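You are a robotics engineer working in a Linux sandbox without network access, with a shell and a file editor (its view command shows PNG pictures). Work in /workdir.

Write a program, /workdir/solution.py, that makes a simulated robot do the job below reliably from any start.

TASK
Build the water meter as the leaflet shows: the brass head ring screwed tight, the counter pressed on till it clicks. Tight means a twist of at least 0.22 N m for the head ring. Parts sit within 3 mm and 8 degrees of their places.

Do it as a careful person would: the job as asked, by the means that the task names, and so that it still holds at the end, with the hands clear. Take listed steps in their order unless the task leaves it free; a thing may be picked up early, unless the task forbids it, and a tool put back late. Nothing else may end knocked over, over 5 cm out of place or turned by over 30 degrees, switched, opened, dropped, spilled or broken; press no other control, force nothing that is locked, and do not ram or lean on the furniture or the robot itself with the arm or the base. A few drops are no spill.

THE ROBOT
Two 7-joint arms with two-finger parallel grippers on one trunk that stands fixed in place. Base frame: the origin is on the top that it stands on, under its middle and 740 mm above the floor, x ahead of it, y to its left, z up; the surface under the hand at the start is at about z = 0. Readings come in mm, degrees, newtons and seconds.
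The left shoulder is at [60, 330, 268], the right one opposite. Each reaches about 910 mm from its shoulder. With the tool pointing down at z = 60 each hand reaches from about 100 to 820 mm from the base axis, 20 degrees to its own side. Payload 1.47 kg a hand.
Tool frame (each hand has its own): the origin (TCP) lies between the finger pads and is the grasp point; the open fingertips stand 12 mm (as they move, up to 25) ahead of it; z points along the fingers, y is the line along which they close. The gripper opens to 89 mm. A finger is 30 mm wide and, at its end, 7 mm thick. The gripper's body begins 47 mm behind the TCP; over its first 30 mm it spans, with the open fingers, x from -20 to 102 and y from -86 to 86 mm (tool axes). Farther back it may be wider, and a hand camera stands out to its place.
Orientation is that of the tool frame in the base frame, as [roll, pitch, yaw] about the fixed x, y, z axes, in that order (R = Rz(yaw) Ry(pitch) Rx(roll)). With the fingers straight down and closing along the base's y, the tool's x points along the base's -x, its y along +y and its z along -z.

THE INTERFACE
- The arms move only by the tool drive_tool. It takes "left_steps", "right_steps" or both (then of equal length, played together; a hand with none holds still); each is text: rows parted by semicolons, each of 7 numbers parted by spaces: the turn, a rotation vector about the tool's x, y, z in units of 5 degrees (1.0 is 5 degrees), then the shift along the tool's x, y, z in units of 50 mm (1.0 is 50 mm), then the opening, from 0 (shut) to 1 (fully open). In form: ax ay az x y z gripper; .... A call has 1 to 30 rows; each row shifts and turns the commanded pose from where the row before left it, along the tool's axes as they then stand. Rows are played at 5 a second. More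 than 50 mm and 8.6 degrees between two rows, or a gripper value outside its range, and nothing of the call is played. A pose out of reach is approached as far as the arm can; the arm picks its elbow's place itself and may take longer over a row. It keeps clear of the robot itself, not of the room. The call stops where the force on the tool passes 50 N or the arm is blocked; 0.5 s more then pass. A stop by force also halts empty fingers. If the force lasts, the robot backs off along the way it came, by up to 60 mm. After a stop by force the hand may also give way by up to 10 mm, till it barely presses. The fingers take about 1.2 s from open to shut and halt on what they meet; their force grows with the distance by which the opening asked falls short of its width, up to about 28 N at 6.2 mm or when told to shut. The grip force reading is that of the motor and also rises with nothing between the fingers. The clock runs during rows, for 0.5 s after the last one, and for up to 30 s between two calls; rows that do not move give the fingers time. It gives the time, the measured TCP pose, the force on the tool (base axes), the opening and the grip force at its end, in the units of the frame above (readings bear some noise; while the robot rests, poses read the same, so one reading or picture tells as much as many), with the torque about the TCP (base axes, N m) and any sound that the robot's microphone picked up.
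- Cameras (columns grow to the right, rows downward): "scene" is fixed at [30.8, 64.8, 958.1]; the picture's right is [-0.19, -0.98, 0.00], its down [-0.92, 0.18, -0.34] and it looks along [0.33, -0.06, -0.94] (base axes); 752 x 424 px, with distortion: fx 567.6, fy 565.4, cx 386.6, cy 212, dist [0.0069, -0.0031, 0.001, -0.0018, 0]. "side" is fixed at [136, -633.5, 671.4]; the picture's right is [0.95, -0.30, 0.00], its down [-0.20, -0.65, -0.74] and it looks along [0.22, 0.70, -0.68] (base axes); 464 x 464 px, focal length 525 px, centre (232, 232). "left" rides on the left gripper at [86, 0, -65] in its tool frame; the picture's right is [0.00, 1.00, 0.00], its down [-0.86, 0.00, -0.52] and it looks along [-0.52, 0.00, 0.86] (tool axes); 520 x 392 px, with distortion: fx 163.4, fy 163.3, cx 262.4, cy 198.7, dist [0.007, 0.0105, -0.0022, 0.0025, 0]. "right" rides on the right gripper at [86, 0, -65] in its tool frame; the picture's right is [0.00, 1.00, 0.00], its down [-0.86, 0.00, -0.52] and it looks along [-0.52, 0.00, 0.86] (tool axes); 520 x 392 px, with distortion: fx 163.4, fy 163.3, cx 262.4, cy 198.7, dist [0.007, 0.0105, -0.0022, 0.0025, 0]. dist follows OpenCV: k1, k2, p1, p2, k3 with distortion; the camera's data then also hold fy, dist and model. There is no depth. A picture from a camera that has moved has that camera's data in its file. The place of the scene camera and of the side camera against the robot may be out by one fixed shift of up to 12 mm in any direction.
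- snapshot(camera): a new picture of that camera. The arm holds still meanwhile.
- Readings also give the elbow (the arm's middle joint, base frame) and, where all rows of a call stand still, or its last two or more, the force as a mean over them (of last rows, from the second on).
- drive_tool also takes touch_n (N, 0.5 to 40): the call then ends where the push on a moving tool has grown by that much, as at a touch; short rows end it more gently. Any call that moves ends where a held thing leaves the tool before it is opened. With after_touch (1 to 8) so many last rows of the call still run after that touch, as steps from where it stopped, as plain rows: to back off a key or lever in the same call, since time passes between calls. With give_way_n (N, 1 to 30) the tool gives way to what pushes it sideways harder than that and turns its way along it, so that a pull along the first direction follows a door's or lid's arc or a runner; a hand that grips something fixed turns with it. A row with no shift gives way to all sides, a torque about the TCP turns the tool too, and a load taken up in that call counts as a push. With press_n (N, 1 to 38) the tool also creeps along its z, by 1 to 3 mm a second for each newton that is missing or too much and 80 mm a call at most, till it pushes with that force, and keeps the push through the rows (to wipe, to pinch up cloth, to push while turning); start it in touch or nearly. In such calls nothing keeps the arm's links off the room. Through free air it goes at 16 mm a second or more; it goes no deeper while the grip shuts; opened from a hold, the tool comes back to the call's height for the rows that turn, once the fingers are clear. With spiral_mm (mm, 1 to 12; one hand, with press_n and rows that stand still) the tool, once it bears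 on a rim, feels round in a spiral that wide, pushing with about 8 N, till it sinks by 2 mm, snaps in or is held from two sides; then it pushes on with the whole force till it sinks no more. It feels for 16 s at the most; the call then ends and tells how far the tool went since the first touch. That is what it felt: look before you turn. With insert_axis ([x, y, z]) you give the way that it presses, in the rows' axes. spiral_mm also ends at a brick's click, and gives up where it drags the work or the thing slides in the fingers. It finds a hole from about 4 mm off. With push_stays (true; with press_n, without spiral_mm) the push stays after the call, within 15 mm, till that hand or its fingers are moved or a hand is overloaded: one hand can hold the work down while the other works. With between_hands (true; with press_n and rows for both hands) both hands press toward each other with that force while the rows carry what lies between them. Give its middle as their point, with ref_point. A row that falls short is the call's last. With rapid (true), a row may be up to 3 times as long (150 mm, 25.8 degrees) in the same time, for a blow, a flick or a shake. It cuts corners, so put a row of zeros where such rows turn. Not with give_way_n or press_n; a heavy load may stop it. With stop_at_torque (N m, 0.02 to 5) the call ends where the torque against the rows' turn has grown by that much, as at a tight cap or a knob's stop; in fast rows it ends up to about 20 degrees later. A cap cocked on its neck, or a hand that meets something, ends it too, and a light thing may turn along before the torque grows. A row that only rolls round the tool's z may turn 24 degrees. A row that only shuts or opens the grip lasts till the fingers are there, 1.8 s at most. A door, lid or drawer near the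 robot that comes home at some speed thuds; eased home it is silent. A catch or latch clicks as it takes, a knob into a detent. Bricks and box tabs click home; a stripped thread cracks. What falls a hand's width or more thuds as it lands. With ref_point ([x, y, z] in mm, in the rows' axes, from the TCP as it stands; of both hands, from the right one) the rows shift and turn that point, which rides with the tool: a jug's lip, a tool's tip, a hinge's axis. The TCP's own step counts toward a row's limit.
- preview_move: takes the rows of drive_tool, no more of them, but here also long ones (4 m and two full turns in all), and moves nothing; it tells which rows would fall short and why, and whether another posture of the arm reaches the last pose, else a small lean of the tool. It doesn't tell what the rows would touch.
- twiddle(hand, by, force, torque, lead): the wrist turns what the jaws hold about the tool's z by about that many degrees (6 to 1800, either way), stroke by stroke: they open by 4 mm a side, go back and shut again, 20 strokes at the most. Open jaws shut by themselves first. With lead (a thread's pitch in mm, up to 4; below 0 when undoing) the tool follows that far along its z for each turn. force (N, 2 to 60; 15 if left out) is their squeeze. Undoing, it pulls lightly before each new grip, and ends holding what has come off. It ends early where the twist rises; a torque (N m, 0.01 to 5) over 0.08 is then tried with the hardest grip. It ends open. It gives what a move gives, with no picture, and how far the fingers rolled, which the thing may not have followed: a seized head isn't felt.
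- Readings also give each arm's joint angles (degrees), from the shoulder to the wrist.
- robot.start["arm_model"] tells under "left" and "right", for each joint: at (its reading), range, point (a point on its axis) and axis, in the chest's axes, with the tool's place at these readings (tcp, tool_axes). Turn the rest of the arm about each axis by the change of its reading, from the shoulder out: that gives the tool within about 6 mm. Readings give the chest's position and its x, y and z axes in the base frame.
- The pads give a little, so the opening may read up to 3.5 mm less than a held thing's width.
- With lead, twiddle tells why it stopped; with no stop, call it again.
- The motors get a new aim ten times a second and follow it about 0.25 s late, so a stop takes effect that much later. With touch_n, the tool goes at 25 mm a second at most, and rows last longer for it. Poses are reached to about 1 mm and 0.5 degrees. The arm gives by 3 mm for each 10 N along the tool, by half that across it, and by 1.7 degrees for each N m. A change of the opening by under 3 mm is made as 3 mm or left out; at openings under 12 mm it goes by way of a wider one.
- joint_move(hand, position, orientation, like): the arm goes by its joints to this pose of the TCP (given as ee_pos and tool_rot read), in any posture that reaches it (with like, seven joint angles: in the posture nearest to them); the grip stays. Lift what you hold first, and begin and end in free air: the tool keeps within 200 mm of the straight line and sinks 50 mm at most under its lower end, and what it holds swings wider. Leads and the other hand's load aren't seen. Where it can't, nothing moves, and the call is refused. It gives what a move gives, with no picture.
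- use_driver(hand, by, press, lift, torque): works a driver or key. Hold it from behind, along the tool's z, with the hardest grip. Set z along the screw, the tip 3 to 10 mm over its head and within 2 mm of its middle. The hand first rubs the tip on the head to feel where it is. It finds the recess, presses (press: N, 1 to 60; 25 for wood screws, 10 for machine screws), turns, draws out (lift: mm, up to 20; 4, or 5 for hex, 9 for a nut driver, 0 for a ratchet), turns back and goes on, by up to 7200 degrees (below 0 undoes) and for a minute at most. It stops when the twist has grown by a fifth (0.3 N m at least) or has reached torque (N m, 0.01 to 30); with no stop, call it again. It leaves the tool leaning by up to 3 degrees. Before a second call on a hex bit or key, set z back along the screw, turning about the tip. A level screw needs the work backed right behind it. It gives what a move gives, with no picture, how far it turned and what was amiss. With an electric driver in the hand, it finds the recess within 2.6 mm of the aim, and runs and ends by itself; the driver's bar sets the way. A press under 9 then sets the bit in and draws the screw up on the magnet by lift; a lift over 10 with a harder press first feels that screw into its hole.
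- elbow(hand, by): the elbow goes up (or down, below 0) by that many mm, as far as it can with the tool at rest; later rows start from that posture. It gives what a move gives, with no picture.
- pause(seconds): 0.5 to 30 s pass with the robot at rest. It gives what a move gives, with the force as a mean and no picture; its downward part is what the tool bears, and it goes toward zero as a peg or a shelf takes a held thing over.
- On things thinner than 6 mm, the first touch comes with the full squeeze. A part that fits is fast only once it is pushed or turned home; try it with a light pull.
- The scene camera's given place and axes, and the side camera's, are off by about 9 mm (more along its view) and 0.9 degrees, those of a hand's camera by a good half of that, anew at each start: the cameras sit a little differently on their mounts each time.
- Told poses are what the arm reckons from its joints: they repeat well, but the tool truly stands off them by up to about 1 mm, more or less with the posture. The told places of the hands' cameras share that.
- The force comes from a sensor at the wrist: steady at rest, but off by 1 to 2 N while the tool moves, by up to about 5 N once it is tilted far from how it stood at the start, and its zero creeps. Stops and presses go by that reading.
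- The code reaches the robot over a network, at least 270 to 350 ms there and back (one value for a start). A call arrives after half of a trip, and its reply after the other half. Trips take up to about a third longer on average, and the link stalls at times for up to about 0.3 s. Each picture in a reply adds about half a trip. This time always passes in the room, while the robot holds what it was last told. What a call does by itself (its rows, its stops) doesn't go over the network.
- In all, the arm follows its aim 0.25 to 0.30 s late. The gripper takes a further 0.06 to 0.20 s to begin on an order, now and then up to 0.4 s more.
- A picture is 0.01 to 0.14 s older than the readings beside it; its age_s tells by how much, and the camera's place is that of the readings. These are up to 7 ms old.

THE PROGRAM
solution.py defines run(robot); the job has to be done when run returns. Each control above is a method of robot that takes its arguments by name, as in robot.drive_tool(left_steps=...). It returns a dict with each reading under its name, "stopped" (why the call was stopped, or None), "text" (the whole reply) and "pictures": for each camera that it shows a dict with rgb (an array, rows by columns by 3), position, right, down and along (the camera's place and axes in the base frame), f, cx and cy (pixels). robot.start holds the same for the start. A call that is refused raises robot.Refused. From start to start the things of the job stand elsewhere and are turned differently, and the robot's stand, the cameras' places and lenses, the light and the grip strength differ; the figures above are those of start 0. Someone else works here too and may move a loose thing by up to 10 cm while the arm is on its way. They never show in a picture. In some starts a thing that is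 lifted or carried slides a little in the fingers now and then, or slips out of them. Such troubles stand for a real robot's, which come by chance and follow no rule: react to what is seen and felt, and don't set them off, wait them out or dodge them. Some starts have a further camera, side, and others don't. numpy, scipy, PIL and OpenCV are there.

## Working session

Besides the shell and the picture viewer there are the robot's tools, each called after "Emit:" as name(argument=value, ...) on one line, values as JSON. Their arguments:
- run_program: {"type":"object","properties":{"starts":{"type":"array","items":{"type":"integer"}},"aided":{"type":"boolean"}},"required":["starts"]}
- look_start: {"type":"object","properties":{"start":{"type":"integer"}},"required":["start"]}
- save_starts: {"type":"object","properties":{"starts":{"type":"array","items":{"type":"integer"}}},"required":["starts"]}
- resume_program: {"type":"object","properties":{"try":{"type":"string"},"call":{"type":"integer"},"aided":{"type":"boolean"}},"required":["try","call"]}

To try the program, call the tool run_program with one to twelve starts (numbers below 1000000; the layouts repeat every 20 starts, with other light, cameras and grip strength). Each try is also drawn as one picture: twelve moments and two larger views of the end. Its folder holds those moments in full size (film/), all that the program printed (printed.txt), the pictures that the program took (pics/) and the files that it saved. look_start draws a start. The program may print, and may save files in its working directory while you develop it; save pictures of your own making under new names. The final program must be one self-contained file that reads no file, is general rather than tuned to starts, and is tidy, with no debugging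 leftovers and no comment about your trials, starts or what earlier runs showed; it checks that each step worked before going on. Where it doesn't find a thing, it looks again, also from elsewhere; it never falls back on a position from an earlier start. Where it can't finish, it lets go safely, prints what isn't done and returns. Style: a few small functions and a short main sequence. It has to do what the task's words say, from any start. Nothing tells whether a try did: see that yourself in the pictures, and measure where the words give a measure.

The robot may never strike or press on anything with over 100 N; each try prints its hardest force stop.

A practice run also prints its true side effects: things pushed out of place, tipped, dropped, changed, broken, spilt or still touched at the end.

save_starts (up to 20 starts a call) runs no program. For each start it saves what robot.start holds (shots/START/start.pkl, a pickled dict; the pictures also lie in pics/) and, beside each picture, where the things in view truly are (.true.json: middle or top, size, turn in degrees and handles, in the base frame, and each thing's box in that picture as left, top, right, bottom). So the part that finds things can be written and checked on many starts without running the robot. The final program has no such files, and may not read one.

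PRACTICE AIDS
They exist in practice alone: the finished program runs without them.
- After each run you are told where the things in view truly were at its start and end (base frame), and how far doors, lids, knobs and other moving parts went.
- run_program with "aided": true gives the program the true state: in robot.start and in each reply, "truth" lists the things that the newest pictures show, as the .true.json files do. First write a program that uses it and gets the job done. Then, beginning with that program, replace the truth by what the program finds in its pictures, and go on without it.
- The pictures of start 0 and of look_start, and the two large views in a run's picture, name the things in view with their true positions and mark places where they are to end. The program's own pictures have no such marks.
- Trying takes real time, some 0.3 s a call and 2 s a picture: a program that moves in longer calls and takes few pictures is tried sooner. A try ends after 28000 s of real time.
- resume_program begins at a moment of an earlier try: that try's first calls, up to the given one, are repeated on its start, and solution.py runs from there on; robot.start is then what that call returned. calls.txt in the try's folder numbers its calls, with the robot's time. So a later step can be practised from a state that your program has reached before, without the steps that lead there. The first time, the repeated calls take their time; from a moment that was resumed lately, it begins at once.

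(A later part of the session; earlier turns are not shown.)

```bash
cd /workdir && cat src/b_vision.py
```

```text
# ---------------------------------------------------------------- seeing

# Middle and spread of log brightness, log red/green, log blue/green and log local contrast, against the table.
COLOURS = {
    'brass': ((-0.3, 0.26, -0.85, 0), (0.9, 0.18, 0.35, 99)), 'plate': ((-0.65, -0.07, 0.12, 0), (0.35, 0.1, 0.12, 99)),
    'blue': ((-1.0, -0.58, 0.6, 0), (0.9, 0.45, 0.3, 99)), 'red': ((-1.5, 1.05, 0.1, 0), (0.9, 0.42, 0.4, 99)),
    'green': ((-0.6, -0.7, -0.46, 0), (0.8, 0.35, 0.17, 99)), 'teal': ((-0.85, -0.52, -0.05, 0), (0.7, 0.24, 0.13, 99)),
    'black': ((-1.35, 0, 0.03, 0), (0.5, 0.15, 0.15, 99)), 'white': ((0.4, 0, 0, 0), (0.4, 0.08, 0.09, 99)),
    'slots': ((-0.15, 0.03, -0.04, -2.3), (0.35, 0.07, 0.09, 0.9))}
FINGER_EDGES = [((-11, 0.15, -2.4), (11, 0.15, -2.4)), ((-14.5, 0.15, -30), (-14.5, 0.15, -5)),
                ((15.5, 7.05, -4.5), (15.5, 7.05, -14)), ((15.2, 2.5, -3), (15.2, 5.5, -3))]
CAMERA_AT = np.array([86.0, 0.0, -65.0])
CAMERA_AXES = turned([0, -31.13, 0]) @ turned([0, 0, 90])


def likeness(tone, colour):
    mean, spread = np.float32(COLOURS[colour])
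    return np.exp(-0.5 * np.square((tone - mean) / spread).sum(-1))


def log_colours(rgb):
    red, green, blue = np.moveaxis(np.log(np.maximum(rgb, 0) + 4), -1, 0)
    return np.stack([green, red - green, blue - green], -1)


def grey_point(pictures):
    """A camera's colour cast: the commonest tint in its pictures is the table's."""
    tints = np.vstack([log_colours(cv2.resize(np.float32(p['rgb'][:230]), (100, 50), interpolation=cv2.INTER_AREA))
                       .reshape(-1, 3)[:, 1:] for p in pictures])
    tint = np.zeros(2)
    for reach in (0.3, 0.15, 0.1, 0.07, 0.05, 0.04, 0.04, 0.04):
        tint = np.median(tints[np.linalg.norm(tints - tint, axis=1) < reach], 0)
    return tint


class View:
    """A hand camera's picture, straightened, with its edge directions and colours."""

    def __init__(self, picture, opening, mount=np.zeros(6), tint=(0, 0)):
        told = np.array([picture['right'], picture['down'], picture['along']]).T
        self.eye, self.R = picture['position'] + told @ mount[:3], told @ turned(mount[3:])
        self.tool = told @ CAMERA_AXES.T
        self.tcp, self.opening = picture['position'] - self.tool @ CAMERA_AT, opening
        K = np.array([[picture['f'], 0, picture['cx'] - 0.5], [0, picture.get('fy', picture['f']), picture['cy'] - 0.5],
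                      [0, 0, 1]])
        self.K = K * [[2], [2], [1]]
        size = tuple(2 * n for n in picture['rgb'].shape[1::-1])
        maps = cv2.initUndistortRectifyMap(K, np.array(picture.get('dist', [0] * 5), float), None, self.K, size, cv2.CV_32FC1)
        rgb = cv2.remap(np.float32(picture['rgb']), *maps, cv2.INTER_CUBIC, borderMode=cv2.BORDER_REPLICATE)
        rgb = cv2.GaussianBlur(rgb, (0, 0), 1)
        self.rgb = rgb  #DBG
        gx, gy = cv2.Scharr(rgb, -1, 1, 0), cv2.Scharr(rgb, -1, 0, 1)
        energy = (gx * gx + gy * gy).sum(2)
        usual = cv2.GaussianBlur(energy, (0, 0), 6) + 6 * np.median(energy[::4, ::4])
        edges = np.dstack([(gx * gx - gy * gy).sum(2) / usual, (2 * gx * gy).sum(2) / usual])
        self.edges = [cv2.GaussianBlur(edges, (0, 0), 3) * 2, edges]
        tone = log_colours(rgb)
        tone -= np.float32([np.median(tone[:460:4, ::4, 0]), *tint])
        detail = np.square(tone[..., 0] - cv2.GaussianBlur(tone[..., 0], (0, 0), 3))
        self.tone = np.dstack([tone, np.log(cv2.GaussianBlur(detail, (0, 0), 3) + 1e-5) / 2])
        self.free = self.without_hand(cv2.remap(np.ones(picture['rgb'].shape[:2], np.float32), *maps, cv2.INTER_NEAREST))

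    def without_hand(self, free):
        """Clears the mask where the hand is in the way."""
        y, z = self.opening / 2, tip(self.opening)
        blade = [(x, *yz) for x in (-15, 15.5) for yz in ((y, z - 2.5), (y + 7, z - 2.5), (y, z - 40), (y + 9, z - 40))]
        link = [(x, *yz) for x in (-15, 12) for yz in ((y + 4, z - 20), (y + 12, z - 20), (y, z - 50), (y + 18, z - 42),
                                                       (52, -70), (5, -70))]
        palm = [(25, y, z) for z in (-47, -90) for y in (-45, 45)]
        for shape in (blade, link, np.multiply(blade, [1, -1, 1]), np.multiply(link, [1, -1, 1]), palm):
            cv2.fillConvexPoly(free, cv2.convexHull(np.int32(self.project(shape @ self.tool.T + self.tcp))), 0)
        return cv2.erode(free, np.ones((7, 7)))

    def project(self, X):
        P = np.float32(X - self.eye) @ np.float32(self.K @ self.R.T).T
        return P[..., :2] / np.maximum(P[..., 2:], 1)

    def placed(self, held):
        """Where a thing stands that has this place in the tool's frame."""
        return Place(self.tcp + self.tool @ held.p, self.tool @ held.R)

    def sample(self, image, X):
        return cv2.remap(image, self.project(X), None, cv2.INTER_LINEAR)

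    def match(self, X, T, sharp=True):
        """How strongly the picture has edges through the points X that run along T."""
        uv = self.project(X)
        du, dv = np.moveaxis(self.project(X + T) - uv, -1, 0)
        field = cv2.remap(self.edges[sharp], uv, None, cv2.INTER_LINEAR)
        return ((dv * dv - du * du) * field[..., 0] - 2 * du * dv * field[..., 1]) / (du * du + dv * dv + 1e-6)


def climb(score, spread, count=200, rounds=12):
    """Cross-entropy search for the parameters that score best, on blurred edges first."""
    mean, cov, limit = np.zeros(len(spread)), np.diag(np.square(spread, dtype=float)), np.multiply(spread, 3)
    for k in range(rounds):
        trials = np.clip(rng.multivariate_normal(mean, cov, count * (3 if k == 0 else 1)), -limit, limit)
        best = trials[np.argsort(-score(trials, k > 3))[:count // 10]]
        mean, cov = best.mean(0), 0.75 * np.cov(best.T) + 0.25 * cov
    return mean


def line(a, b, step=1.5):
    """Points and their directions."""
    X = np.linspace(a, b, max(6, int(np.linalg.norm(np.subtract(b, a)) / step)))
    return np.c_[X, np.tile((X[1] - X[0]) / np.linalg.norm(X[1] - X[0]), (len(X), 1))]


def circle(r, z, step=1.5):
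    a = np.linspace(0, 2 * np.pi, max(8, int(2 * np.pi * r / step)), endpoint=False)
    return np.c_[r * np.cos(a), r * np.sin(a), 0 * a + z, -np.sin(a), np.cos(a), 0 * a]


def rims(part):
    """Points all round a part."""
    return np.vstack([circle(outer, z, 6) for _, outer, *ends in part.tubes for z in ends])[:, :3]


def find_mount(view):
    """How the camera sits on the hand (shift and turn in its own axes), from the fingers in its picture."""
    E = np.vstack([line(a, b) for a, b in FINGER_EDGES]) + [0, view.opening / 2, tip(view.opening), 0, 0, 0]
    E = np.vstack([E, E * [1, -1, 1, 1, -1, 1]])
    X, T = (E[:, :3] - CAMERA_AT) @ CAMERA_AXES, E[:, 3:] @ CAMERA_AXES

    def score(mounts, sharp):
        back = turned(mounts[:, 3:]) @ view.R.T
        return (view.match((X - mounts[:, None, :3]) @ back + view.eye, T @ back, sharp).mean(1)
                - 0.1 * np.square(mounts[:, 3:]).sum(1))
    return climb(score, [4, 4, 6, 0.3, 0.3, 0.3], 300, 20)


def outline(part, eye):
    """Edge points, directions and weights of a part as seen from `eye`; creases weigh less than silhouettes."""
    pieces = []
    for inner, outer, low, high in part.tubes:
        openings = [(inner * (eye[2] > high), high, -1), (part.hollow * (eye[2] < low == 0), low, -1)]
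        for r, z, facing in ((outer, high, eye[2] > high), (outer, low, eye[2] < low), *openings):
            C = circle(r, z)[:999 if r else 0]
            pieces.append(np.c_[C, np.where(facing * ((eye - C[:, :3])[:, :2] * C[:, :2]).sum(1) > 0, 0.4, 1)])
        if np.hypot(*eye[:2]) > 1.5 * outer and high - low > 3:
            for a in np.arctan2(eye[1], eye[0]) + np.array([-1, 1]) * np.arccos(outer / np.hypot(*eye[:2])):
                L = line(*[(outer * np.cos(a), outer * np.sin(a), z) for z in (low + 1, high - 1)], 2.5)
                pieces.append(np.c_[L, np.ones(len(L))])
    for k in range(part.vanes):
        corners = np.array([(8, 0, 0), (12.4, 0, 0), (12.4, 0, 18), (8, 0, 18)]) @ turned(UP * 360 * k / part.vanes)
        L = np.vstack([line(a, b) for a, b in zip(corners, corners[1:])])
        pieces.append(np.c_[L, np.full(len(L), 0.35)])
    return np.vstack(pieces)


def in_sight(view, X, things):
    """Which points are in the picture and hidden neither by the hand nor by the (part, place) things."""
    rays = view.eye - X
    rays = X[:, None] + (rays / np.linalg.norm(rays, axis=1)[:, None])[:, None] * np.arange(1, 90)[:, None]
    seen = view.sample(view.free, X[None])[0] > 0.5
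    for part, place in things:
        local = (rays - place.p) @ place.R
        r, z = np.hypot(local[..., 0], local[..., 1]), local[..., 2]
        for inner, outer, low, high in part.tubes:
            bore = 1.02 * inner * ((view.eye - place.p) @ place.R[:, 2] > high)
            seen &= ~((r >= bore) & (r < outer - 0.3) & (z > low + 0.3) & (z < high - 0.3)).any(1)
    return seen


def scorer(view, part, place, others):
    """A function that tells how well the part's edges and colours fit the picture at many places near this one."""
    def visible(points):
        return points[in_sight(view, points[:, :3] @ place.R.T + place.p, [(part, place), *others])]
    E = visible(outline(part, (view.eye - place.p) @ place.R))
    spots = [(visible(circle(r, z, 4))[:, :3], colour) for r, z, colour in part.colours]
    spots = [(S, colour) for S, colour in spots if len(S) > 2]

    def score(p, R, sharp, colour_weight):
        if len(E) < 20 or not spots:
            return np.zeros(len(p))
        Rt = R.transpose(0, 2, 1)
        edge = view.match(E[:, :3] @ Rt + p[:, None], E[:, 3:6] @ Rt, sharp) @ E[:, 6] / (E[:, 6].sum() + 8)
        hues = [likeness(view.sample(view.tone, S @ Rt + p[:, None]), colour).mean(1) for S, colour in spots]
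        return (edge + (0.4 if sharp else 1)) * np.exp(colour_weight * np.log(np.add(hues, 0.02)).mean(0))
    return score


def fit(views, part, place, spread, others=(), axes=np.eye(3), colour_weight=0.3, pivot=None):
    """The best place near this one; `spread` says how far it may shift along and turn about the axes.
    Colour leads the way and counts in the score, but the edges alone settle the place."""
    scores = [scorer(view, part, place, others) for view in views]
    hub = place.R[:, 2] * (part.tubes[0][2] + height(part)) / 2 if pivot is None else pivot - place.p

    def moved(steps):
        turn = turned(steps[:, 3:5] @ axes[:, :2].T)
        return (place.p + hub + steps[:, :3] @ axes.T - turn @ hub,
                turn @ place.R @ turned(steps[:, 5:] * UP))

    def score(steps, sharp, weight):
        return np.mean([s(*moved(steps), sharp, weight) for s in scores], 0)
    step = climb(lambda steps, sharp: score(steps, sharp, colour_weight - 0.3 * sharp), [*spread, 20 * bool(part.vanes)])
    p, R = moved(step[None])
    return Place(p[0], R[0], score(step[None], True, colour_weight)[0])


def candidates(view, part, level=3.0, count=6):
    """Spots at this level where the part's colours lie as they should."""
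    grid = np.stack(np.meshgrid(np.arange(-90, 560, 2.5), np.arange(-690, 690, 2.5), [level]), -1)[:, :, 0]
    distance = np.hypot(*np.ogrid[-55:56:2.5, -55:56:2.5])
    total = 1
    for r, z, colour in part.colours:
        ring = np.exp(-0.5 * np.square((distance - r) / 2))
        hue = likeness(view.sample(view.tone, grid + UP * z), colour) * view.sample(view.free, grid + UP * z)
        total = total * np.maximum(cv2.filter2D(hue, -1, ring / ring.sum()), 0) ** (1 / len(part.colours))
    peaks = (total == maximum_filter(total, 11)) & (total > 0.1)
    return list(grid[peaks][np.argsort(-total[peaks])[:count]])


def best(places):
    return max(places, key=lambda place: place.score, default=Place(np.zeros(3)))


def resting(views, part, spot, others):
    """The best fit of a part that rests at the spot: upright or, if it may have toppled, in any way."""
    if not part.lies:
        return fit(views, part, Place(spot * [1, 1, 0] + UP * 3), [5, 5, 0, 0, 0], others, colour_weight=0.7)
    found = []
    for R in Rot.from_euler('yz', [(0, 0), (180, 0), *product([part.lies], range(0, 360, 30))], degrees=True).as_matrix():
        start = Place((spot - R[:, 2] * height(part) / 2) * [1, 1, 0] + UP * (3 + lowest(part, R)), R)
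        found.append(fit(views, part, start, [*(4.5 - 3 * np.abs(R[2])), 6, 6], others, R, colour_weight=0.7))
    return best(found)


def openness(views, part, place):
    """How much shading the pictures show in the mouth of a cup; its closed foot would look plain."""
    ticks = np.linspace(-0.55, 0.55, 12) * part.tubes[0][0]
    X = np.stack(np.meshgrid(ticks, ticks, [height(part)]), -1)[:, :, 0] @ place.R.T + place.p
    total = 0
    for view in views:
        ray = view.eye - X[6, 6]
        shading = cv2.resize(view.sample(view.tone, X)[..., 0], (3, 3), interpolation=cv2.INTER_AREA).std()
        total += max(0, ray @ place.R[:, 2] / np.linalg.norm(ray)) ** 2 * (min(shading, 0.08) - 0.04)
    return total


def sightings(view, part, others=(), hints=()):
    """Places where the part may be in this picture."""
    blob = part._replace(colours=[(6, 14, part.colours[0][2])]) if part.lies else part
    found = []
    for spot in [*hints, *candidates(view, blob)]:
        place = resting([view], part, spot, others)
        shown = view.sample(view.free, rims(part)[None] @ place.R.T + place.p).mean()
        found.append(place._replace(score=place.score * shown ** 2))
    return found
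```

```bash
cd /workdir && cat src/c_arm.py
```

```text
# ---------------------------------------------------------------- moving

# Capsules (link, from, to, radius) round an arm whose joints stand at zero, from its shoulder, and round the trunk.
LINKS = [
    (0, (0, 0, -240), (0, 0, -120), 48), (1, (0, -10, -90), (0, -15, 0), 46),
    (2, (0, 20, 0), (0, 88, 0), 46), (2, (0, 88, 0), (0, 88, 130), 44), (2, (0, 88, 130), (0, 0, 135), 46),
    (2, (0, 0, 135), (0, 0, 200), 48), (3, (0, 0, 200), (52, 35, 293), 48), (3, (52, 35, 293), (52, -70, 293), 48),
    (4, (52, -70, 293), (-25, -65, 360), 46), (4, (-25, -65, 360), (-25, 0, 380), 44),
    (4, (-25, 0, 380), (-25, 0, 490), 42), (5, (-25, 0, 490), (-25, -65, 570), 34),
    (5, (-25, -65, 570), (-25, -60, 635), 36), (6, (-25, -60, 635), (-25, 20, 635), 42),
    (6, (-25, 20, 635), (-101, 0, 625), 42), (6, (-101, 0, 625), (-101, 0, 750), 42)]
TRUNK = [((0, 0, 10), (0, 0, 60), 47), ((62, 0, 95), (-70, 0, 95), 30), ((-5, 0, 110), (-195, 0, 700), 16),
         ((-140, -40, 770), (-140, 40, 770), 90), ((-10, 330, 25), (-20, 330, 25), 28), ((-10, -330, 25), (-20, -330, 25), 28)]
# Balls round the column under a shoulder, from the shoulder, as the robot's own check of its moves takes it.
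COLUMN = np.array([(16, 0, -207, 51), (10, 0, -141, 46), *[(0, 0, z, 48) for z in (-103, -68, -33, 0)]])
JOINT_WEIGHT = np.array([1.0, 1.0, 0.8, 0.8, 0.5, 0.5, 0.3])
YAWS = np.arange(-180, 180, 10.0)


def beads(a, b, radius):
    count = int(np.ceil(np.linalg.norm(np.subtract(a, b)) / radius)) + 1
    return np.c_[np.linspace(a, b, count), np.full(count, radius)]


def hand_balls(opening):
    y = opening / 2
    half = np.array([(0, y + 5, 10, 12), (0, y + 12, -18, 17), (0, y + 24, -50, 19), (0, 24, -92, 38)])
    return np.vstack([half, half * [1, -1, 1, 1], (92, 0, -72, 26), (60, 0, -100, 14)])


def guard_balls(opening):
    """The zone round a hand that the robot keeps off its columns."""
    half = np.array([(0, opening / 2 - 5, 11, 41), (0, 45, -51, 39)])
    return np.vstack([half, half * [1, -1, 1, 1], (0, 0, -92, 77), (90, 0, -78, 39), (0, 0, -143, 64)])


def facing(yaw, lean=0.0):
    """Tool axes with the fingers down, leaning about the line along which they close."""
    return Rot.from_euler('yz', np.stack(np.broadcast_arrays(180.0 - lean, yaw), -1), degrees=True).as_matrix()


def lean_of(up):
    """The lean at which this direction in the tool's frame points upward."""
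    return (np.degrees(np.arctan2(-up[0], -up[2])) - 50) % 360 - 310


def gaps(A, ra, B, rb):
    """The least distance between two sets of balls, for each posture."""
    squares = (A * A).sum(-1)[..., None] + (B * B).sum(-1)[..., None, :] - 2 * A @ np.swapaxes(B, -1, -2)
    return (np.sqrt(np.maximum(squares, 0)) - ra[:, None] - rb).min((1, 2))


class Chain:
    """Kinematics and rough shape of an arm, for many postures at once."""

    def __init__(self, model, chest):
        self.at, (self.low, self.high) = np.array(model['at']), np.array(model['range']).T
        self.points, self.tcp = np.add(model['point'], chest), np.add(model['tcp'], chest)
        self.axes = model['axis'] / np.linalg.norm(model['axis'], axis=1, keepdims=True)
        self.tool = Rot.from_matrix(np.transpose(model['tool_axes'])).as_matrix()
        (R,), (t,) = self.frames(np.zeros((1, 7)))
        balls = [(k, ball) for k, *capsule in LINKS for ball in beads(*capsule)]
        mirror = [1, -np.sign(self.points[0, 1]), 1]
        self.balls = np.array([[*(ball[:3] * mirror + self.points[0] - t[k]) @ R[k], ball[3]] for k, ball in balls])
        self.link = np.array([k for k, _ in balls] + [7] * len(hand_balls(0)))

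    def frames(self, q):
        R, t = np.tile(np.eye(3), (len(q), 8, 1, 1)), np.zeros((len(q), 8, 3))
        angle, K = np.radians(q - self.at)[..., None, None], np.cross(np.eye(3), self.axes[:, None])
        turn = np.eye(3) + np.sin(angle) * K + (1 - np.cos(angle)) * (K @ K)
        for i in range(7):
            R[:, i + 1] = R[:, i] @ turn[:, i]
            t[:, i + 1] = t[:, i] + (R[:, i] - R[:, i + 1]) @ self.points[i]
        return R, t

    def forward(self, q):
        R, t = self.frames(np.atleast_2d(q))
        return R[:, 7] @ self.tcp + t[:, 7], R[:, 7] @ self.tool

    def inverse(self, p, axes, q, rounds=30):
        """Postures near q that reach the poses, and which of them do."""
        low, high = self.low + 9, self.high - 9
        for k in range(rounds + 1):
            R, t = self.frames(q)
            tcp = R[:, 7] @ self.tcp + t[:, 7]
            error = np.c_[(p - tcp) / 300, Rot.from_matrix(axes @ (R[:, 7] @ self.tool).transpose(0, 2, 1)).as_rotvec()]
            if k == rounds:
                return q, np.abs(error).max(1) < 1e-3
            A = np.einsum('nkij,kj->nki', R[:, :7], self.axes)
            P = np.einsum('nkij,kj->nki', R[:, :7], self.points) + t[:, :7]
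            J = np.concatenate([np.cross(A, tcp[:, None] - P) / 300, A], 2)
            for _ in range(2):
                step = (J @ np.linalg.solve(J.transpose(0, 2, 1) @ J + 1e-3 * np.eye(6), error[..., None]))[..., 0]
                J[((q <= low) & (step < 0)) | ((q >= high) & (step > 0))] = 0
            step *= np.minimum(1, 0.5 / (np.abs(step).max(1, keepdims=True) + 1e-9))
            q = np.clip(q + np.degrees(step), low, high)

    def shape(self, q, opening):
        R, t = self.frames(np.atleast_2d(q))
        hand = hand_balls(opening)
        balls = np.r_[self.balls, np.c_[hand[:, :3] @ self.tool.T + self.tcp, hand[:, 3]]]
        return np.einsum('nkij,kj->nki', R[:, self.link], balls[:, :3]) + t[:, self.link], balls[:, 3]


class Arm:
    def __init__(self, cell, side):
        self.cell, self.robot, self.side = cell, cell.robot, side
        self.chain = Chain(self.robot.start['arm_model'][side], self.robot.start['chest position'])
        self.outward = np.sign(self.chain.points[0, 1])
        self.mount, self.tint, self.grip, self.held, self.sounds = np.zeros(6), (0, 0), OPEN, None, ''
        self.read(self.robot.start)
        self.aim = self.p, self.R

    def read(self, reply):
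        self.reply, self.width = reply, reply[self.side + '_width']
        self.p, self.q = np.array(reply[self.side + '_ee_pos']), np.array(reply[self.side + '_joint angles'])
        self.R = Rot.from_euler('xyz', reply[self.side + '_tool_rot'], degrees=True).as_matrix()
        self.sounds += str(reply.get('heard') or '')
        if self.held and 'left the tool' in str(reply['stopped']):
            self.cell.places[self.cell.todo()[0].name] = Place(self.foot() * [1, 1, 0], score=1)
        note_reply(self)  #DBG

    def foot(self):
        """Where the foot of the held part is."""
        return self.p + self.R @ self.held.p

    def drive(self, rows, **options):
        """Plays rows of turn and shift at the present grip; tells why they were stopped."""
        for i in range(0, len(rows), 30):
            text = '; '.join(' '.join(f'{v:.5f}' for v in (*row, self.grip / OPEN)) for row in rows[i:i + 30])
            self.read(self.robot.drive_tool(**{self.side + '_steps': text}, **options))
            if self.reply['stopped']:
                self.aim = self.p, self.R
                return self.reply['stopped']

    def go(self, p, R=None, step=25.0, **options):
        """Moves in a straight line; tells whether the tool got there."""
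        (start, axes), R = self.aim, self.aim[1] if R is None else R
        turn = Rot.from_matrix(axes.T @ R).as_rotvec(degrees=True)
        n = int(np.ceil(max(1, np.linalg.norm(p - start) / step, np.linalg.norm(turn) / 6)))
        rows = [[*turn / n / 5, *(p - start) @ axes @ turned(turn * i / n) / n / 50] for i in range(n)]
        there = not self.drive(rows, **options) and np.linalg.norm(self.p - p) < 3
        self.aim = (p, R) if there else (self.p, self.R)
        return there

    def shift(self, by, **options):
        return self.go(self.aim[0] + by, **options)

    def rest(self):
        self.read(self.robot.pause(seconds=0.5))

    def home_in(self, p, step=2.5):
        """Brings the measured TCP to p, unless it feels the same touch twice; gives how far it is short."""
        for _ in range(4):
            before = self.p
            self.shift(p - self.p, step=step, touch_n=3)
            self.rest()
            if min(np.linalg.norm(self.p - p), np.linalg.norm(self.p - before)) < 0.6:
                break
        return np.linalg.norm(self.p - p)

    def roomward(self, p):
        """The level direction from p in which the hand has more room: off its column, or to the middle of its reach."""
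        way = (p - self.chain.points[0]) * [1, 1, 0]
        if np.linalg.norm(way) > 170:
            way = np.array([300.1 - p[0], 150 * self.outward - p[1], 0])
        return way / np.linalg.norm(way)

    def rise(self, level, step=15):
        """Goes up to the level, and steps aside where the robot's own body is in the way."""
        for attempt in range(6):
            if self.aim[0][2] > level - 1 or self.shift(UP * (level - self.aim[0][2]), step=step):
                return
            if attempt: log('rise short', self.p)  #DBG
            if attempt:
                self.shift(self.roomward(self.p) * 25 + UP * 10, step=step)
        raise Stuck('the hand cannot rise')

        self.grip = min(opening, OPEN)
        self.drive([[0] * 6])

    def picture(self):
        self.rest()
        reply = self.robot.snapshot(camera=self.side)
        note_truth(reply)  #DBG
        return reply['pictures'][self.side]

    def look(self):
        picture = self.picture()
        note_picture(self, picture)  #DBG
        return View(picture, self.width, self.mount, self.tint)

    def room(self, q):
        """How far each posture keeps from the robot itself, the table, the leaflet and the things on the table."""
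        other, cell = self.cell.other(self), self.cell
        (Y,), ry = other.chain.shape(other.q, other.width)
        (X, r), k = self.chain.shape(q, self.width), self.chain.link
        hand, middle = k == 7, (k == 3) | (k == 4)
        pairs = [((k > 4) & ~hand, k <= 2), (hand, (k == 2) | middle), (middle, k == 0)]
        (p, R), guard = self.chain.forward(q), guard_balls(self.width)
        columns = np.vstack([COLUMN + [*arm.chain.points[0], 0] for arm in cell.arms])
        bulk, things = (k > 1) & (r > 18), cell.obstacles()
        return np.min([*[gaps(X[:, a], r[a], X[:, b], r[b]) for a, b in pairs],
                       gaps(guard[:, :3] @ R.transpose(0, 2, 1) + p[:, None], guard[:, 3], columns[:, :3], columns[:, 3]) + 25,
                       gaps(X[:, k > 1], r[k > 1], np.r_[cell.trunk[:, :3], Y], np.r_[cell.trunk[:, 3], ry]),
                       gaps(X[:, bulk], r[bulk], things[:, :3], things[:, 3]) + 22,
                       (X[..., 2] - r)[:, bulk & (r > 20)].min(1) + 10,
                       ((cell.front - X[..., 0] + 0.58 * np.minimum(X[..., 2], 330)) * 0.86 - r).min(1) + 20,
                       (cell.half_width - np.abs(X[..., 1] - cell.centre[1]) - r).min(1)], 0)

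    def aloft(self, q):
        """In which postures the fingertips and what they hold pass over everything on the table."""
        points = [(x, y * (self.width / 2 + 7), tip(self.width)) for x in (-15, 15) for y in (-1, 1)]
        if self.held:
            points += list(rims(self.cell.todo()[0]) @ self.held.R.T + self.held.p)
        p, R = self.chain.forward(q)
        X = points @ R.transpose(0, 2, 1) + p[:, None]
        over_meter = np.linalg.norm((X - self.cell.centre)[..., :2], axis=-1) < 50
        return (X[..., 2] > np.maximum(57, over_meter * (self.cell.top() + 6))).all(1)

    def postures(self, path, R, least=27):
        """Postures at the start of any of the tool paths (n, stops, 3) from which it can be followed with room to spare.
        Gives them with the number of their path and a price that grows as the room shrinks."""
        k = np.repeat(np.arange(len(R)), max(30, 200 // len(R)))
        q = rng.uniform(self.chain.low, self.chain.high, (len(k), 7))
        q[::4] = self.q + rng.normal(0, 20, q[::4].shape)
        room = np.full(len(k), 45.0)
        for stop in reversed(range(path.shape[1])):
            if len(k):
                q, reached = self.chain.inverse(path[k, stop], R[k], q)
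                room = np.minimum(room, self.room(q)) * reached
                q, k, room = q[room > least], k[room > least], room[room > least]
        return q, k, -10 * room

    def leg(self, a, b, step):
        """Postures on the way from a to b; with a part in the hand they neither tilt nor lift it needlessly."""
        q = np.linspace(a, b, int(np.linalg.norm((b - a) * JOINT_WEIGHT) / step) + 2)
        if self.held:
            p, R = self.chain.forward(q)
            p[:, 2], up = np.linspace(p[0, 2], p[-1, 2], len(q)), np.linspace(R[0, 2], R[-1, 2], len(q))
            up = np.einsum('nij,nj->ni', R, up / np.linalg.norm(up, axis=1, keepdims=True))
            q = self.chain.inverse(p, Rot.from_rotvec(np.cross(up, UP)).as_matrix() @ R, q, 8)[0]
        return q[1:]

    def route(self, goals, price, floor, ceiling, tilt, least):
        """The cheapest clear way to one of the goal postures, on a roadmap that is checked only where it is used."""
        def clear(q):
            p, R = self.chain.forward(q)
            return ((self.room(q) > least) & self.aloft(q) & (p[:, 2] > floor) & (p[:, 2] < ceiling)
                    & (-R[:, 2, 2] > np.cos(np.radians(tilt))))
        n, least = 900, min(least, self.room(self.q[None])[0] - 3)
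        mix = rng.uniform(0, 1, (n, 1))
        seeds = self.q * mix + goals[rng.integers(len(goals), size=n)] * (1 - mix) + rng.normal(0, 60, (n, 7)) * rng.random((n, 1))
        p, R = self.chain.forward(seeds)
        p[:, 2] = rng.uniform(floor + 20, min(ceiling - 20, floor + 200), n)
        yaw = np.degrees(np.arctan2(R[:, 1, 1], R[:, 0, 1])) - 90
        leans = [lean_of(R[2]) for R in self.chain.forward(np.r_[self.q[None], goals])[1]]
        spare = 0 if self.held else 15
        q, reached = self.chain.inverse(p, facing(yaw, rng.uniform(min(leans) - spare, max(leans) + spare, n)), seeds, 15)
        nodes, ends = np.r_[self.q[None], goals, q[reached & clear(q)]], slice(1, len(goals) + 1)
        D = cdist(nodes * JOINT_WEIGHT, nodes * JOINT_WEIGHT)
        cost = np.where(D <= np.sort(D, 1)[:, min(20, len(D) - 1), None], 15 + D + D * D / 400, 0)
        cost[0, ends], checked = 15 + D[0, ends], set()
        for _ in range(400):
            total, before = dijkstra(csr_matrix(cost), directed=False, indices=0, return_predecessors=True)
            way = [1 + np.argmin(total[ends] + price)]
            if np.isinf(total[way[0]]):
                return None
            while way[0]:
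                way.insert(0, before[way[0]])
            for a, b in set(zip(way, way[1:])) - checked:
                q = self.leg(nodes[a], nodes[b], 3)
                if clear(q)[:-1].all() and np.abs(np.diff(q, axis=0)).max(initial=0) < 20:
                    checked.add((a, b))
                else:
                    cost[a, b] = cost[b, a] = 0
            if set(zip(way, way[1:])) <= checked:
                return nodes[way], way[-1] - 1

    def joint_move(self, q):
        (p,), (R,) = self.chain.forward(q)
        self.read(self.robot.joint_move(hand=self.side, position=p.tolist(), like=q.tolist(),
                                        orientation=Rot.from_matrix(R).as_euler('xyz', degrees=True).tolist()))
        self.aim = (self.p, self.R) if self.reply['stopped'] else (p, R)
        return not self.reply['stopped']

    def follow(self, way):
        """Goes along the way in short moves, slowly with a part in the hand; tells whether it got through."""
        for a, b in zip(way, way[1:]):
            stops = self.leg(a, b, 22 if self.held else 50)
            for q, p, R in zip(stops, *self.chain.forward(stops)):
                if self.held and not self.go(p, R, step=18) and 'force' in str(self.reply['stopped']):
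                    return False
                if self.held and np.abs(self.q - q).max() < 10:
                    continue
                if self.held: log('   posture', (self.q - q).round(), np.linalg.norm(self.p - p).round())  #DBG
                try:
                    if not self.joint_move(q):
                        return False
                except self.robot.Refused:
                    log('refused', q.round(), self.room(q[None]), np.allclose(q, stops[-1]))  #DBG
                    if np.allclose(q, stops[-1]):
                        return False
        return True

    def travel(self, goals, price, floor=125, tilt=80):
        """Goes to one of the goal postures with the TCP above the floor; gives its number."""
        usable = np.flatnonzero(self.aloft(goals)) if len(goals) else []
        if not len(usable):
            raise Stuck('a place is out of reach')
        self.rise(floor + 5)
        for k, least in enumerate((26, 28, 36, 45, 24, 30)):
            some = rng.permutation(usable)[:1 + len(usable) // 2] if k else usable
            best = some[np.argsort(np.linalg.norm((goals[some] - self.q) * JOINT_WEIGHT, axis=1) + price[some])[:150]]
            floor = min(floor, self.chain.forward(goals[best])[0][:, 2].min() - 3)
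            plan = self.route(goals[best], price[best], floor, max(floor + 140, self.p[2] + 40) + 90 * k, tilt + 15 * k, least)
            if plan is None: log('no route', k)  #DBG
            if plan and self.follow(plan[0]):
                return best[plan[1]]
        raise Stuck('the arm finds no way')

    def visit(self, p, yaws=YAWS, leans=(0, 12, 24), **options):
        """Brings the fingers to point at p from there, at any of the yaws."""
        for lean in leans:
            R = facing(np.array(yaws, float), lean)
            q, _, price = self.postures((p - R[:, :, 2] * [p[2], p[2], 0])[:, None], R)
            if len(q):
                break
        self.travel(q, price, **options)
```

```bash
cd /workdir && cat src/d_task.py
```

```text
# ---------------------------------------------------------------- the job

SURVEY = [(300, 320, 180), (300, 80, 90), (220, 150, 180), (260, 430, 180)]
FOUND, SEEN, FLATTEST = 0.7, 0.8, -62
RESTS = {SEAL.name: 67, HEAD.name: 41, COUNTER.name: 73}


class Cell:
    """The robot and what it knows of the table."""

    def __init__(self, robot):
        self.robot, self.trunk = robot, np.vstack([beads(*capsule) for capsule in TRUNK])
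        self.arms = [Arm(self, 'left'), Arm(self, 'right')]
        self.front, self.half_width, self.centre, self.built = 410, 630, np.zeros(3), [BODY]
        self.places, self.homes, self.tried, self.dropped = {}, {}, [], False

    def other(self, arm):
        return self.arms[arm is self.arms[0]]

    def meter(self):
        """What is built so far, as one part, and its place."""
        tubes = [(a, b, low + part.seat, high + part.seat) for part in self.built for a, b, low, high in part.tubes]
        colours = [(r, z + part.seat, colour) for part in self.built for r, z, colour in part.colours[-1:]]
        return BODY._replace(tubes=tubes, colours=BODY.colours[:1] + colours), Place(self.centre)

    def todo(self):
        return STEPS[len(self.built) - 1:]

    def top(self):
        return height(self.meter()[0])

    def obstacles(self):
        loose = [(*place.p[:2], 25, 30) for place in self.places.values()]
        return np.array(loose + [(*self.centre[:2], self.top() - 25, 28)])

    def free_arm(self, p):
        """The arm on that side of the meter, with the other one out of its way."""
        arm = self.arms[int(p[1] < self.centre[1])]
        park(self.other(arm))
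        return arm


def park(arm):
    spot = np.array([290, 490 * arm.outward, 270])
    if np.linalg.norm(arm.p - spot) > 20:
        arm.visit(spot, [90, 135, 180, 225, 270])


def survey(cell, nudge=0):
    """Looks over the whole table with both hands, and sets their cameras' mounts from the fingers."""
    views = []
    for arm in cell.arms:
        park(cell.other(arm))
        arm.set_grip(OPEN)
        pictures = []
        for x, y, yaw in SURVEY:
            arm.visit(np.array([x, y * arm.outward, 200]), [yaw * arm.outward + nudge + d for d in (-10, 0, 10)])
            pictures.append(arm.picture())
        arm.mount = np.median([find_mount(View(picture, arm.width)) for picture in pictures], 0)
        arm.tint = grey_point(pictures)
        views += [View(picture, arm.width, arm.mount, arm.tint) for picture in pictures]
        log('mount', arm.side, arm.mount, arm.tint)  #DBG
    return views


def loose(cell, views, part, hints=()):
    """Places where the part may be, other than those of the meter and the other parts; the likeliest first."""
    taken = [(cell.centre, 45)] + [(place.p, 20) for name, place in cell.places.items() if name != part.name]
    found = [place for view in views for place in sightings(view, part, [cell.meter()], hints)
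             if all(np.hypot(*(place.p - spot)[:2]) > radius for spot, radius in taken)]
    return sorted(found, key=lambda place: -place.score)


def set_up(cell, attempt):
    """Finds the meter's body and the loose parts, and from them the space between the leaflet and the side walls."""
    for arm in cell.arms:
        arm.go(np.array([min(arm.p[0], 380), arm.p[1], max(arm.p[2], 280)]))
    views = survey(cell, 25 * attempt)
    body = best([place for view in views for place in sightings(view, BODY)])
    compare('survey', BODY, body)  #DBG
    if body.score < FOUND:
        raise Stuck('the meter is not to be found')
    cell.centre, cell.half_width = body.p * [1, 1, 0], 840
    for part in reversed(STEPS):
        cell.places[part.name] = best(loose(cell, views, part))
        compare('survey', part, cell.places[part.name])  #DBG
    cell.homes = dict(cell.places)
    cell.front = max(cell.centre[0] + 135, *[place.p[0] + 35 for place in cell.places.values()])


def guesses(cell, part, attempt):
    """Where to look for a part: where it was seen last, then wherever new surveys show something like it."""
    if cell.places[part.name].score > 0 and attempt not in (2, 4):
        yield cell.places[part.name]
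    for _ in range(2):
        yield from loose(cell, survey(cell, rng.uniform(-40, 40)), part)[:3]


def examine(cell, arm, view, part, place):
    """Looks at a part that may have toppled from three sides, to see how it rests."""
    spot, views, yaws = middle(part, place) * [1, 1, 0], [view], YAWS
    for _ in range(3):
        with suppress(Stuck):
            arm.visit(spot + UP * 115, yaws, (30, 15), floor=105)
            views.append(arm.look())
            yaws = yaws[facing(yaws)[:, :, 1] @ arm.R[:, 1] < 0.25]
    place = resting(views, part, spot, [cell.meter()])
    if part.name in (STRAINER.name, CHAMBER.name):
        reverse = place._replace(p=2 * middle(part, place) - place.p, R=place.R * [-1, 1, -1])
        log('   open', openness(views, part, place), openness(views, part, reverse))  #DBG
        place = max(place, reverse, key=lambda way: openness(views, part, way))
    compare('rests', part, place, views, len(views), place.R[:, 2])  #DBG
    return place


def find(cell, part, attempt):
    """Brings a hand over the loose part; gives that arm, its view and the part's place."""
    for guess in guesses(cell, part, attempt):
        spot = middle(part, guess) * [1, 1, 0]
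        arm = cell.free_arm(spot)
        with suppress(Stuck):
            arm.visit(spot + UP * 135)
        view = arm.look()
        place = best([place for place in loose(cell, [view], part, [spot]) if np.linalg.norm(place.p - spot) < 130])
        compare('find', part, place, [view])  #DBG
        if part.lies and place.score > FOUND:
            place = examine(cell, arm, view, part, place)
        if place.score > FOUND:
            cell.places[part.name] = place
            return arm, view, place
    raise Stuck(f'the {part.name} is not to be found')


def grip_spot(part, place):
    return place.p + place.R[:, 2] * (height(part) - part.depth)


def toppled(place):
    return place.R[2, 2] < 0.7


def grips(part, place):
    """Ways to take a part, the best first: the tool's lean, and the TCP's offset from the grip spot in tool axes.
    The soft seal is pinched by its wall, with the corners of the fingers, so that it stays round."""
    if part.wall:
        return [(lean, np.array([13.5, side * part.wall, 1 - tip(part.width)]))
                for lean in (-25, -35, -45, -55) for side in (1, -1)]
    if toppled(place):
        space = grip_spot(part, place)[2] - place.p[2] + lowest(part, place.R) - 2.5
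        return [(lean, UP * (min(10, space - abs(lean) / 4) - tip(part.width))) for lean in (25, 15, 5, -5, -20)]
    return [(lean, -UP * (tip(part.width) + abs(lean) / 8)) for lean in (0, 6, -6, 12, -12, 18, -18, 25)]


def clutter(view, part, place, yaws, opening, offset):
    """For each yaw, how much the picture shows (a rim, a neighbour) where the fingers would come down."""
    sides, reach = ([np.sign(offset[1])], 12) if part.wall else ([1, -1], 18)
    feet = np.array([(x, offset[1] + side * (opening / 2 + y), 0)
                     for side in sides for y in range(-1, 12, 3) for x in range(-reach, reach + 1, 3)])
    X = feet @ facing(yaws).transpose(0, 2, 1) + grip_spot(part, place)
    return np.linalg.norm(view.sample(view.edges[0], X), axis=-1).mean(1)


def approach(cell, arm, view, part, place):
    """Chooses a grip unlike those that were tried, from which the way to the meter is short; a lying part is taken
    with its top toward the camera if it can be. Goes to a pose above and beside the grip, and gives its axes and offset."""
    arm.set_grip(part.width + (10 if part.wall else 16))
    ways = grips(part, place)
    yaws, backward = YAWS, 0
    if abs(place.R[2, 2]) < 0.7:
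        yaws, backward = np.degrees(np.arctan2(place.R[1, 2], place.R[0, 2])) + np.array([180, 0]), np.array([0, 3000])
    spot, lean = (place.p + UP * 15, FLATTEST) if toppled(place) else (cell.centre + UP * 125, ways[0][0])
    onward = arm.postures(np.tile(spot, (len(YAWS), 1, 1)), facing(YAWS, lean))[0]
    options, cheapest = [], np.inf
    for rank, ((lean, offset), aside) in enumerate(product(ways, (55 * arm.roomward(place.p), UP * 35))):
        R = facing(yaws, lean)
        p = grip_spot(part, place) + R @ offset
        trouble = 60 * rank + backward + 1500 * clutter(view, part, place, yaws, arm.grip, offset)
        trouble += sum(500 * ((R * tried).sum((1, 2)) > 2.7) for tried in cell.tried)
        q, k, price = arm.postures(np.stack([p + aside + UP * 62, p + UP * 50, p], 1), R)
        price += trouble[k] + 4 * np.maximum(cdist(q * JOINT_WEIGHT, onward * JOINT_WEIGHT).min(1, initial=300) - 110, 0)
        options.append((q, R[k], np.tile(offset, (len(k), 1)), price))
        cheapest = price.min(initial=cheapest)
        if cheapest < trouble.min() - 330:
            break
    q, R, offsets, price = map(np.concatenate, zip(*options))
    chosen = arm.travel(q, price, floor=115)
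    log('approach', arm.side, 'tried', len(options), 'trouble', trouble.min().round(), trouble.max().round(), 'price', price[chosen].round(), R[chosen][:, 2], offsets[chosen], 'room', arm.room(arm.q[None]), arm.q.round(), cdist(arm.q[None] * JOINT_WEIGHT, onward * JOINT_WEIGHT).min().round())  #DBG
    cell.tried.append(R[chosen])
    return R[chosen], offsets[chosen]


def measure(cell, views, part, place):
    """The place of a loose part from several pictures; it is taken to be level unless a tilt fits clearly better."""
    others = [cell.meter()]
    start = place if toppled(place) else Place(place.p * [1, 1, 0] + UP * 3)
    level = fit(views, part, start, [2.5, 2.5, 1.2, 0, 0], others)
    tilted = fit(views, part, level, [1.5, 1.5, 1.5, 6, 6], others, level.R)
    place = tilted if tilted.score > 1.2 * level.score else level
    each = [fit([view], part, place, [0.4, 0.4, 0, 0, 0], others).score for view in views]
    compare('level', part, level, views, np.round(each, 2), round(tilted.score / level.score, 2))  #DBG
    if place is tilted: compare('tilted', part, tilted)  #DBG
    if min(each) < SEEN:
        raise Stuck(f'the {part.name} has moved')
    cell.places[part.name] = place
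    return place


def take(cell, arm, view, part, place):
    """Grips the part and lifts it."""
    R, offset = approach(cell, arm, view, part, place)
    views = [arm.look()]
    arm.go(grip_spot(part, place) + R @ offset + UP * 50, R)
    views.append(arm.look())
    place = measure(cell, views, part, place)
    goal = grip_spot(part, place) + R @ offset
    arm.shift(goal + UP * 35 - arm.p)
    short = arm.home_in(goal)
    log('down', (arm.p - goal).round(1))  #DBG
    if short > (5 if toppled(place) else 1.5):
        raise Stuck(f'the fingers met something on the way to the {part.name}')
    view = arm.look()
    place = measure(cell, views + [view], part, place)
    mark('grip', cell, part)  #DBG
    arm.set_grip(0)
    arm.set_grip(0)
    x, _, z = place.R[:, 2] @ view.tool
    arm.held = Place((place.p - view.tcp) @ view.tool * [1, 0, 1] - offset * [0, 1, 0], turned([0, np.degrees(np.arctan2(x, z)), 0]))
    check_grip(arm, part)
    arm.rise(arm.p[2] + max(cell.top(), 55) + 15 - place.p[2] + lowest(part, place.R), step=10)
    check_grip(arm, part)


def set_down(cell, arm, part):
    """Stands the held part where it was taken from, or else where it stood at first."""
    for place in (cell.places[part.name], cell.homes[part.name]):
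        with suppress(Stuck):
            carry(cell, arm, part, middle(part, place) * [1, 1, 0] + UP * 3)
            cell.places[part.name] = place
            break
    arm.home_in(arm.p - UP * (arm.foot()[2] + 10), step=4)
    release(cell, arm, part)


def pick(cell, part, attempt):
    """Takes the part, after standing it up in quarter turns if it has toppled; gives the arm that holds it."""
    shape = fallen(part) if cell.dropped or attempt > 1 else part
    for turns in range(4):
        arm, view, place = find(cell, shape, 0 if turns else attempt)
        if not toppled(place):
            take(cell, arm, view, part, place)
            return arm
        take(cell, arm, view, shape, place)
        set_down(cell, arm, shape)
    raise Stuck(f'the {part.name} does not stand up')


def check_grip(arm, part):
    if arm.width < 1:
        arm.held, arm.cell.dropped = None, True
        raise Stuck(f'the {part.name} slipped out')
    if abs(arm.width - part.width) > 4.5:
        raise Stuck(f'the {part.name} is not gripped as it should be')


def in_hand(arm, view, part):
    """Checks that the part is still held, and follows it if it has slid; gives its place."""
    check_grip(arm, part)
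    place, pinch = view.placed(arm.held), view.tcp + view.tool @ (grip_spot(part, arm.held) * [1, 0, 1])
    same = fit([view], part, place, [0.7, 0.7, 0, 0, 0])
    slid = fit([view], part, place, [3, 0.4, 4, 9 * bool(part.wall), 7], axes=view.tool, pivot=pinch)
    compare('same', part, same, [view]); compare('slid', part, slid, [view])  #DBG
    now = slid if slid.score > 1.3 * same.score else same
    if now.score < 0.5 or (part.wall and now is slid):
        raise Stuck(f'the {part.name} has shifted in the fingers')
    arm.held = Place((now.p - view.tcp) @ view.tool, view.tool.T @ now.R)
    return now


def find_meter(cell, view, others=()):
    """Finds the axis of what is built so far, and searches the picture if it is not where it was."""
    meter, place = cell.meter()
    found = fit([view], meter, place, [2, 2, 0, 0, 0], others)
    compare('meter', BODY, found, [view], model=meter)  #DBG
    if found.score < FOUND:
        spots = [spot * [1, 1, 0] for part in (BODY, cell.built[-1]) for spot in candidates(view, part, part.seat)]
        found = best([fit([view], meter, Place(spot), [4, 4, 0, 0, 0], others) for spot in spots])
        compare('meter2', BODY, found, [view], model=meter)  #DBG
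    if found.score < FOUND:
        raise Stuck('the meter is not to be seen')
    cell.centre = found.p


def carry(cell, arm, part, spot, back=0):
    """Brings the held part over the spot, or so far short of it that the camera sees the spot.
    It turns the part upright, or as near to that as the hand can lean."""
    lean = max(FLATTEST, lean_of(arm.held.R[:, 2]))
    R = facing(YAWS, lean)
    down = spot - R @ middle(part, arm.held) + UP * (lowest(part, R[0] @ arm.held.R) + (R[0] @ arm.held.R)[2, 2] * height(part) / 2)
    over = down + UP * (max(cell.top(), 55) + 15 - spot[2])
    q, _, price = arm.postures(np.stack([over - R[:, :, 0] * [back, back, 0], over, down], 1), R)
    arm.travel(q, price, floor=over[0, 2] - 8, tilt=abs(lean) + 30)


def lower(arm, part, level):
    """Lowers the held part till it touches, feeling for the way in if it meets a rim; tells whether it got home."""
    def miss():
        check_grip(arm, part)
        log('   miss', (arm.foot()[2] - level).round(1))  #DBG
        return arm.foot()[2] - level
    arm.shift(-UP * (miss() + 7), step=2, touch_n=3)
    if miss() > 3:
        arm.drive([[0] * 6] * 3, press_n=6, spiral_mm=4, insert_axis=(-arm.R[2]).tolist())
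    return -5 < miss() < (10 if part in (STRAINER, CHAMBER) else 5)


def hang(arm, part, level):
    """Lowers the seal as far as the fingers go, round the cover's stub; from there it drops onto its seat."""
    arm.home_in(arm.p + UP * (level - arm.foot()[2]), step=2)
    check_grip(arm, part)
    log('   hang', (arm.foot()[2] - level).round(1))  #DBG
    return arm.foot()[2] < level + 8


def insert(cell, arm, part):
    """Lines the part up with the meter by sight and sets it in."""
    for _ in range(5):
        carry(cell, arm, part, cell.centre + UP * part.seat, back=40)
        view = arm.look()
        now = in_hand(arm, view, part)
        find_meter(cell, view, [(part, now)])
        step = cell.centre + UP * (cell.top() + 5) - now.p
        if np.hypot(*step[:2]) < 60 and now.R[2, 2] > 0.998:
            arm.home_in(view.tcp + step, step=5)
            mark('lower', cell, part)  #DBG
            if (hang if part.wall else lower)(arm, part, RESTS.get(part.name, part.seat)):
                return
            arm.shift(UP * (cell.top() + 15 - arm.foot()[2]), step=5)
    raise Stuck(f'the {part.name} does not go in')


def release(cell, arm, part):
    truly(arm, part, 'release')  #DBG
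    arm.set_grip(max(part.width, arm.width) + (4 if part.wall else 12))
    arm.held = None
    arm.rise(cell.top() + 70)


def hover(cell, arm, low, R=facing(YAWS)):
    """Brings the empty hand over the meter, with its wrist free to roll, so that it can come down to `low`."""
    q, k, price = arm.postures(np.tile(cell.centre + UP * [[[cell.top() + 75], [low]]], (len(R), 1, 1)), R)
    return R[k[arm.travel(q, price + np.abs(q[:, 6]))]]


def in_place(cell, views, part):
    """How well the pictures show the part on its seat."""
    place = fit(views, part, Place(cell.centre + UP * part.seat), [1, 1, 1.5, 0, 0], [cell.meter()], colour_weight=1)
    compare('seated', part, place, views)  #DBG
    return place.score


def caught(cell, views):
    """The best fit of a seal that hangs aslant on the cover's flange."""
    slants = [(way, turned(np.cross(way, UP) * 27)) for way in circle(1, 0)[:, :3]]
    return best([fit(views, SEAL, Place(cell.centre - 3 * way + UP * 63 - 4 * R[:, 2], R), [1, 1, 0.7, 3, 3],
                     [cell.meter()], colour_weight=1) for way, R in slants])


def unhook(cell, arm, seal):
    """Levels the caught seal with one finger, while the other pushes it from behind to the middle, where it drops."""
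    side = np.degrees(np.arctan2(-seal.R[1, 2], -seal.R[0, 2]))
    way = turned(UP * side)[:, 0]
    arm.set_grip(44)
    R = hover(cell, arm, 92, turned(np.cross(way, UP) * 6) @ facing(side + np.array([90, -90])))
    start = cell.centre - 10 * way + UP * 67.5 - R[:, 2] * tip(44)
    arm.shift(start + UP * 20 - arm.p)
    arm.home_in(start, step=1.5)
    truly(arm, SEAL, 'level')  #DBG
    arm.shift(9 * way, step=1)
    truly(arm, SEAL, 'pushed')  #DBG
    arm.rise(cell.top() + 70)


def settle_seal(cell, arm):
    """Looks at the seal from two sides and frees it if it has caught; tells whether it is on the meter."""
    for _ in range(4):
        R = hover(cell, arm, cell.top() + 75)
        views = [arm.look()]
        hover(cell, arm, cell.top() + 75, turned(np.outer(range(120, 250, 20), UP)) @ R)
        views.append(arm.look())
        level, seal = in_place(cell, views, SEAL), caught(cell, views)
        compare('caught', SEAL, seal, views)  #DBG
        if seal.score < max(0.5, level):
            return level > 0.3
        unhook(cell, arm, seal)
    return True


def seated(cell, arm, part):
    """Looks down on the meter and tells whether the part is in its place."""
    if part is SEAL:
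        return settle_seal(cell, arm)
    arm.shift(-arm.R[:, 0] * [40, 40, 0])
    return in_place(cell, [arm.look()], part) > (0.5 if part is COVER else 0.2)


def tighten(cell, arm):
    """Screws the head ring down until the twist has risen."""
    level = HEAD.seat + height(HEAD) - 15 + tip(HEAD.width)
    arm.set_grip(HEAD.width + 12)
    hover(cell, arm, level)
    view = arm.look()
    ring = fit([view], HEAD, Place(cell.centre + UP * RESTS[HEAD.name]), [2, 2, 1.5, 0, 0])
    compare('ring', HEAD, ring, [view])  #DBG
    if arm.home_in(ring.p * [1, 1, 0] + UP * level, step=4) > 3:
        raise Stuck('the fingers do not get round the head ring')
    for _ in range(3):
        arm.read(cell.robot.twiddle(hand=arm.side, by=1500, force=20, torque=0.35, lead=1.25))
        arm.aim = arm.p, arm.R
        if 'twist' in (arm.reply['stopped'] or ''):
            break
    else:
        raise Stuck('the head ring does not get tight')
    release(cell, arm, HEAD)


def click(cell, arm):
    """Presses on the middle of the counter with the shut fingers until it clicks."""
    level = RESTS[COUNTER.name] + height(COUNTER) + tip(0)
    arm.set_grip(0)
    hover(cell, arm, level)
    view = arm.look()
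    counter = fit([view], COUNTER, Place(cell.centre + UP * RESTS[COUNTER.name]), [2, 2, 1, 0, 0])
    compare('counter', COUNTER, counter, [view])  #DBG
    arm.shift((counter.p - view.tcp) * [1, 1, 0])
    arm.shift(UP * (level - 6 - arm.p[2]), step=3, touch_n=3)
    for force in (24, 31, 38):
        if 'snap' not in arm.sounds:
            arm.drive([[0] * 6] * 6, press_n=force)
            log('pressed', force, arm.p, arm.reply[arm.side + '_ft_force'], arm.reply['text'].split('clock')[0][:300])  #DBG
    arm.aim = arm.p, arm.R
    arm.rise(cell.top() + 90)
    truly(arm, COUNTER, 'clicked')  #DBG
    if 'snap' not in arm.sounds:
        raise Stuck('the counter does not click')


def build(cell, attempt):
    """Puts the next part on the meter, unless an earlier attempt has left it there, and fastens it."""
    part = cell.todo()[0]
    mark('build', cell, part)  #DBG
    if attempt:
        arm = cell.free_arm(cell.places[part.name].p)
        hover(cell, arm, cell.top() + 75)
    if not (attempt and seated(cell, arm, part)):
        if attempt and part is HEAD:
            settle_seal(cell, arm)
        arm = pick(cell, part, attempt)
        arm.sounds = ''
        insert(cell, arm, part)
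        release(cell, arm, part)
        if not seated(cell, arm, part):
            raise Stuck(f'the {part.name} does not sit in its place')
    mark('fasten', cell, part)  #DBG
    if part is HEAD:
        tighten(cell, arm)
    if part is COUNTER:
        click(cell, arm)
    cell.built.append(part)
    cell.tried, cell.dropped = [], False
    del cell.places[part.name]


def let_go(cell):
    """Sets a part that is still held back where it stood, and lifts the hands."""
    for arm in cell.arms:
        if arm.held:
            set_down(cell, arm, cell.todo()[0])
        arm.rise(cell.top() + 70)


def withdraw(cell, _):
    let_go(cell)
    for arm in cell.arms:
        park(arm)


def persist(cell, step):
    """Runs a step, and starts it anew when it goes wrong; tells whether it worked in the end."""
    for attempt in range(6):
        try:
            if attempt:
                let_go(cell)
            step(cell, attempt)
            return True
        except (Stuck, cell.robot.Refused) as trouble:
            print(f'Setback: {trouble}.')
            log('STUCK', trouble)  #DBG
    return False


def run(robot):
    cell = Cell(robot)
    going = persist(cell, set_up)
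    while going and cell.todo():
        going = persist(cell, build)
    persist(cell, withdraw)
    print('Not done: ' + ', '.join(part.name for part in cell.todo()) if cell.todo() else 'The meter is built.')
```

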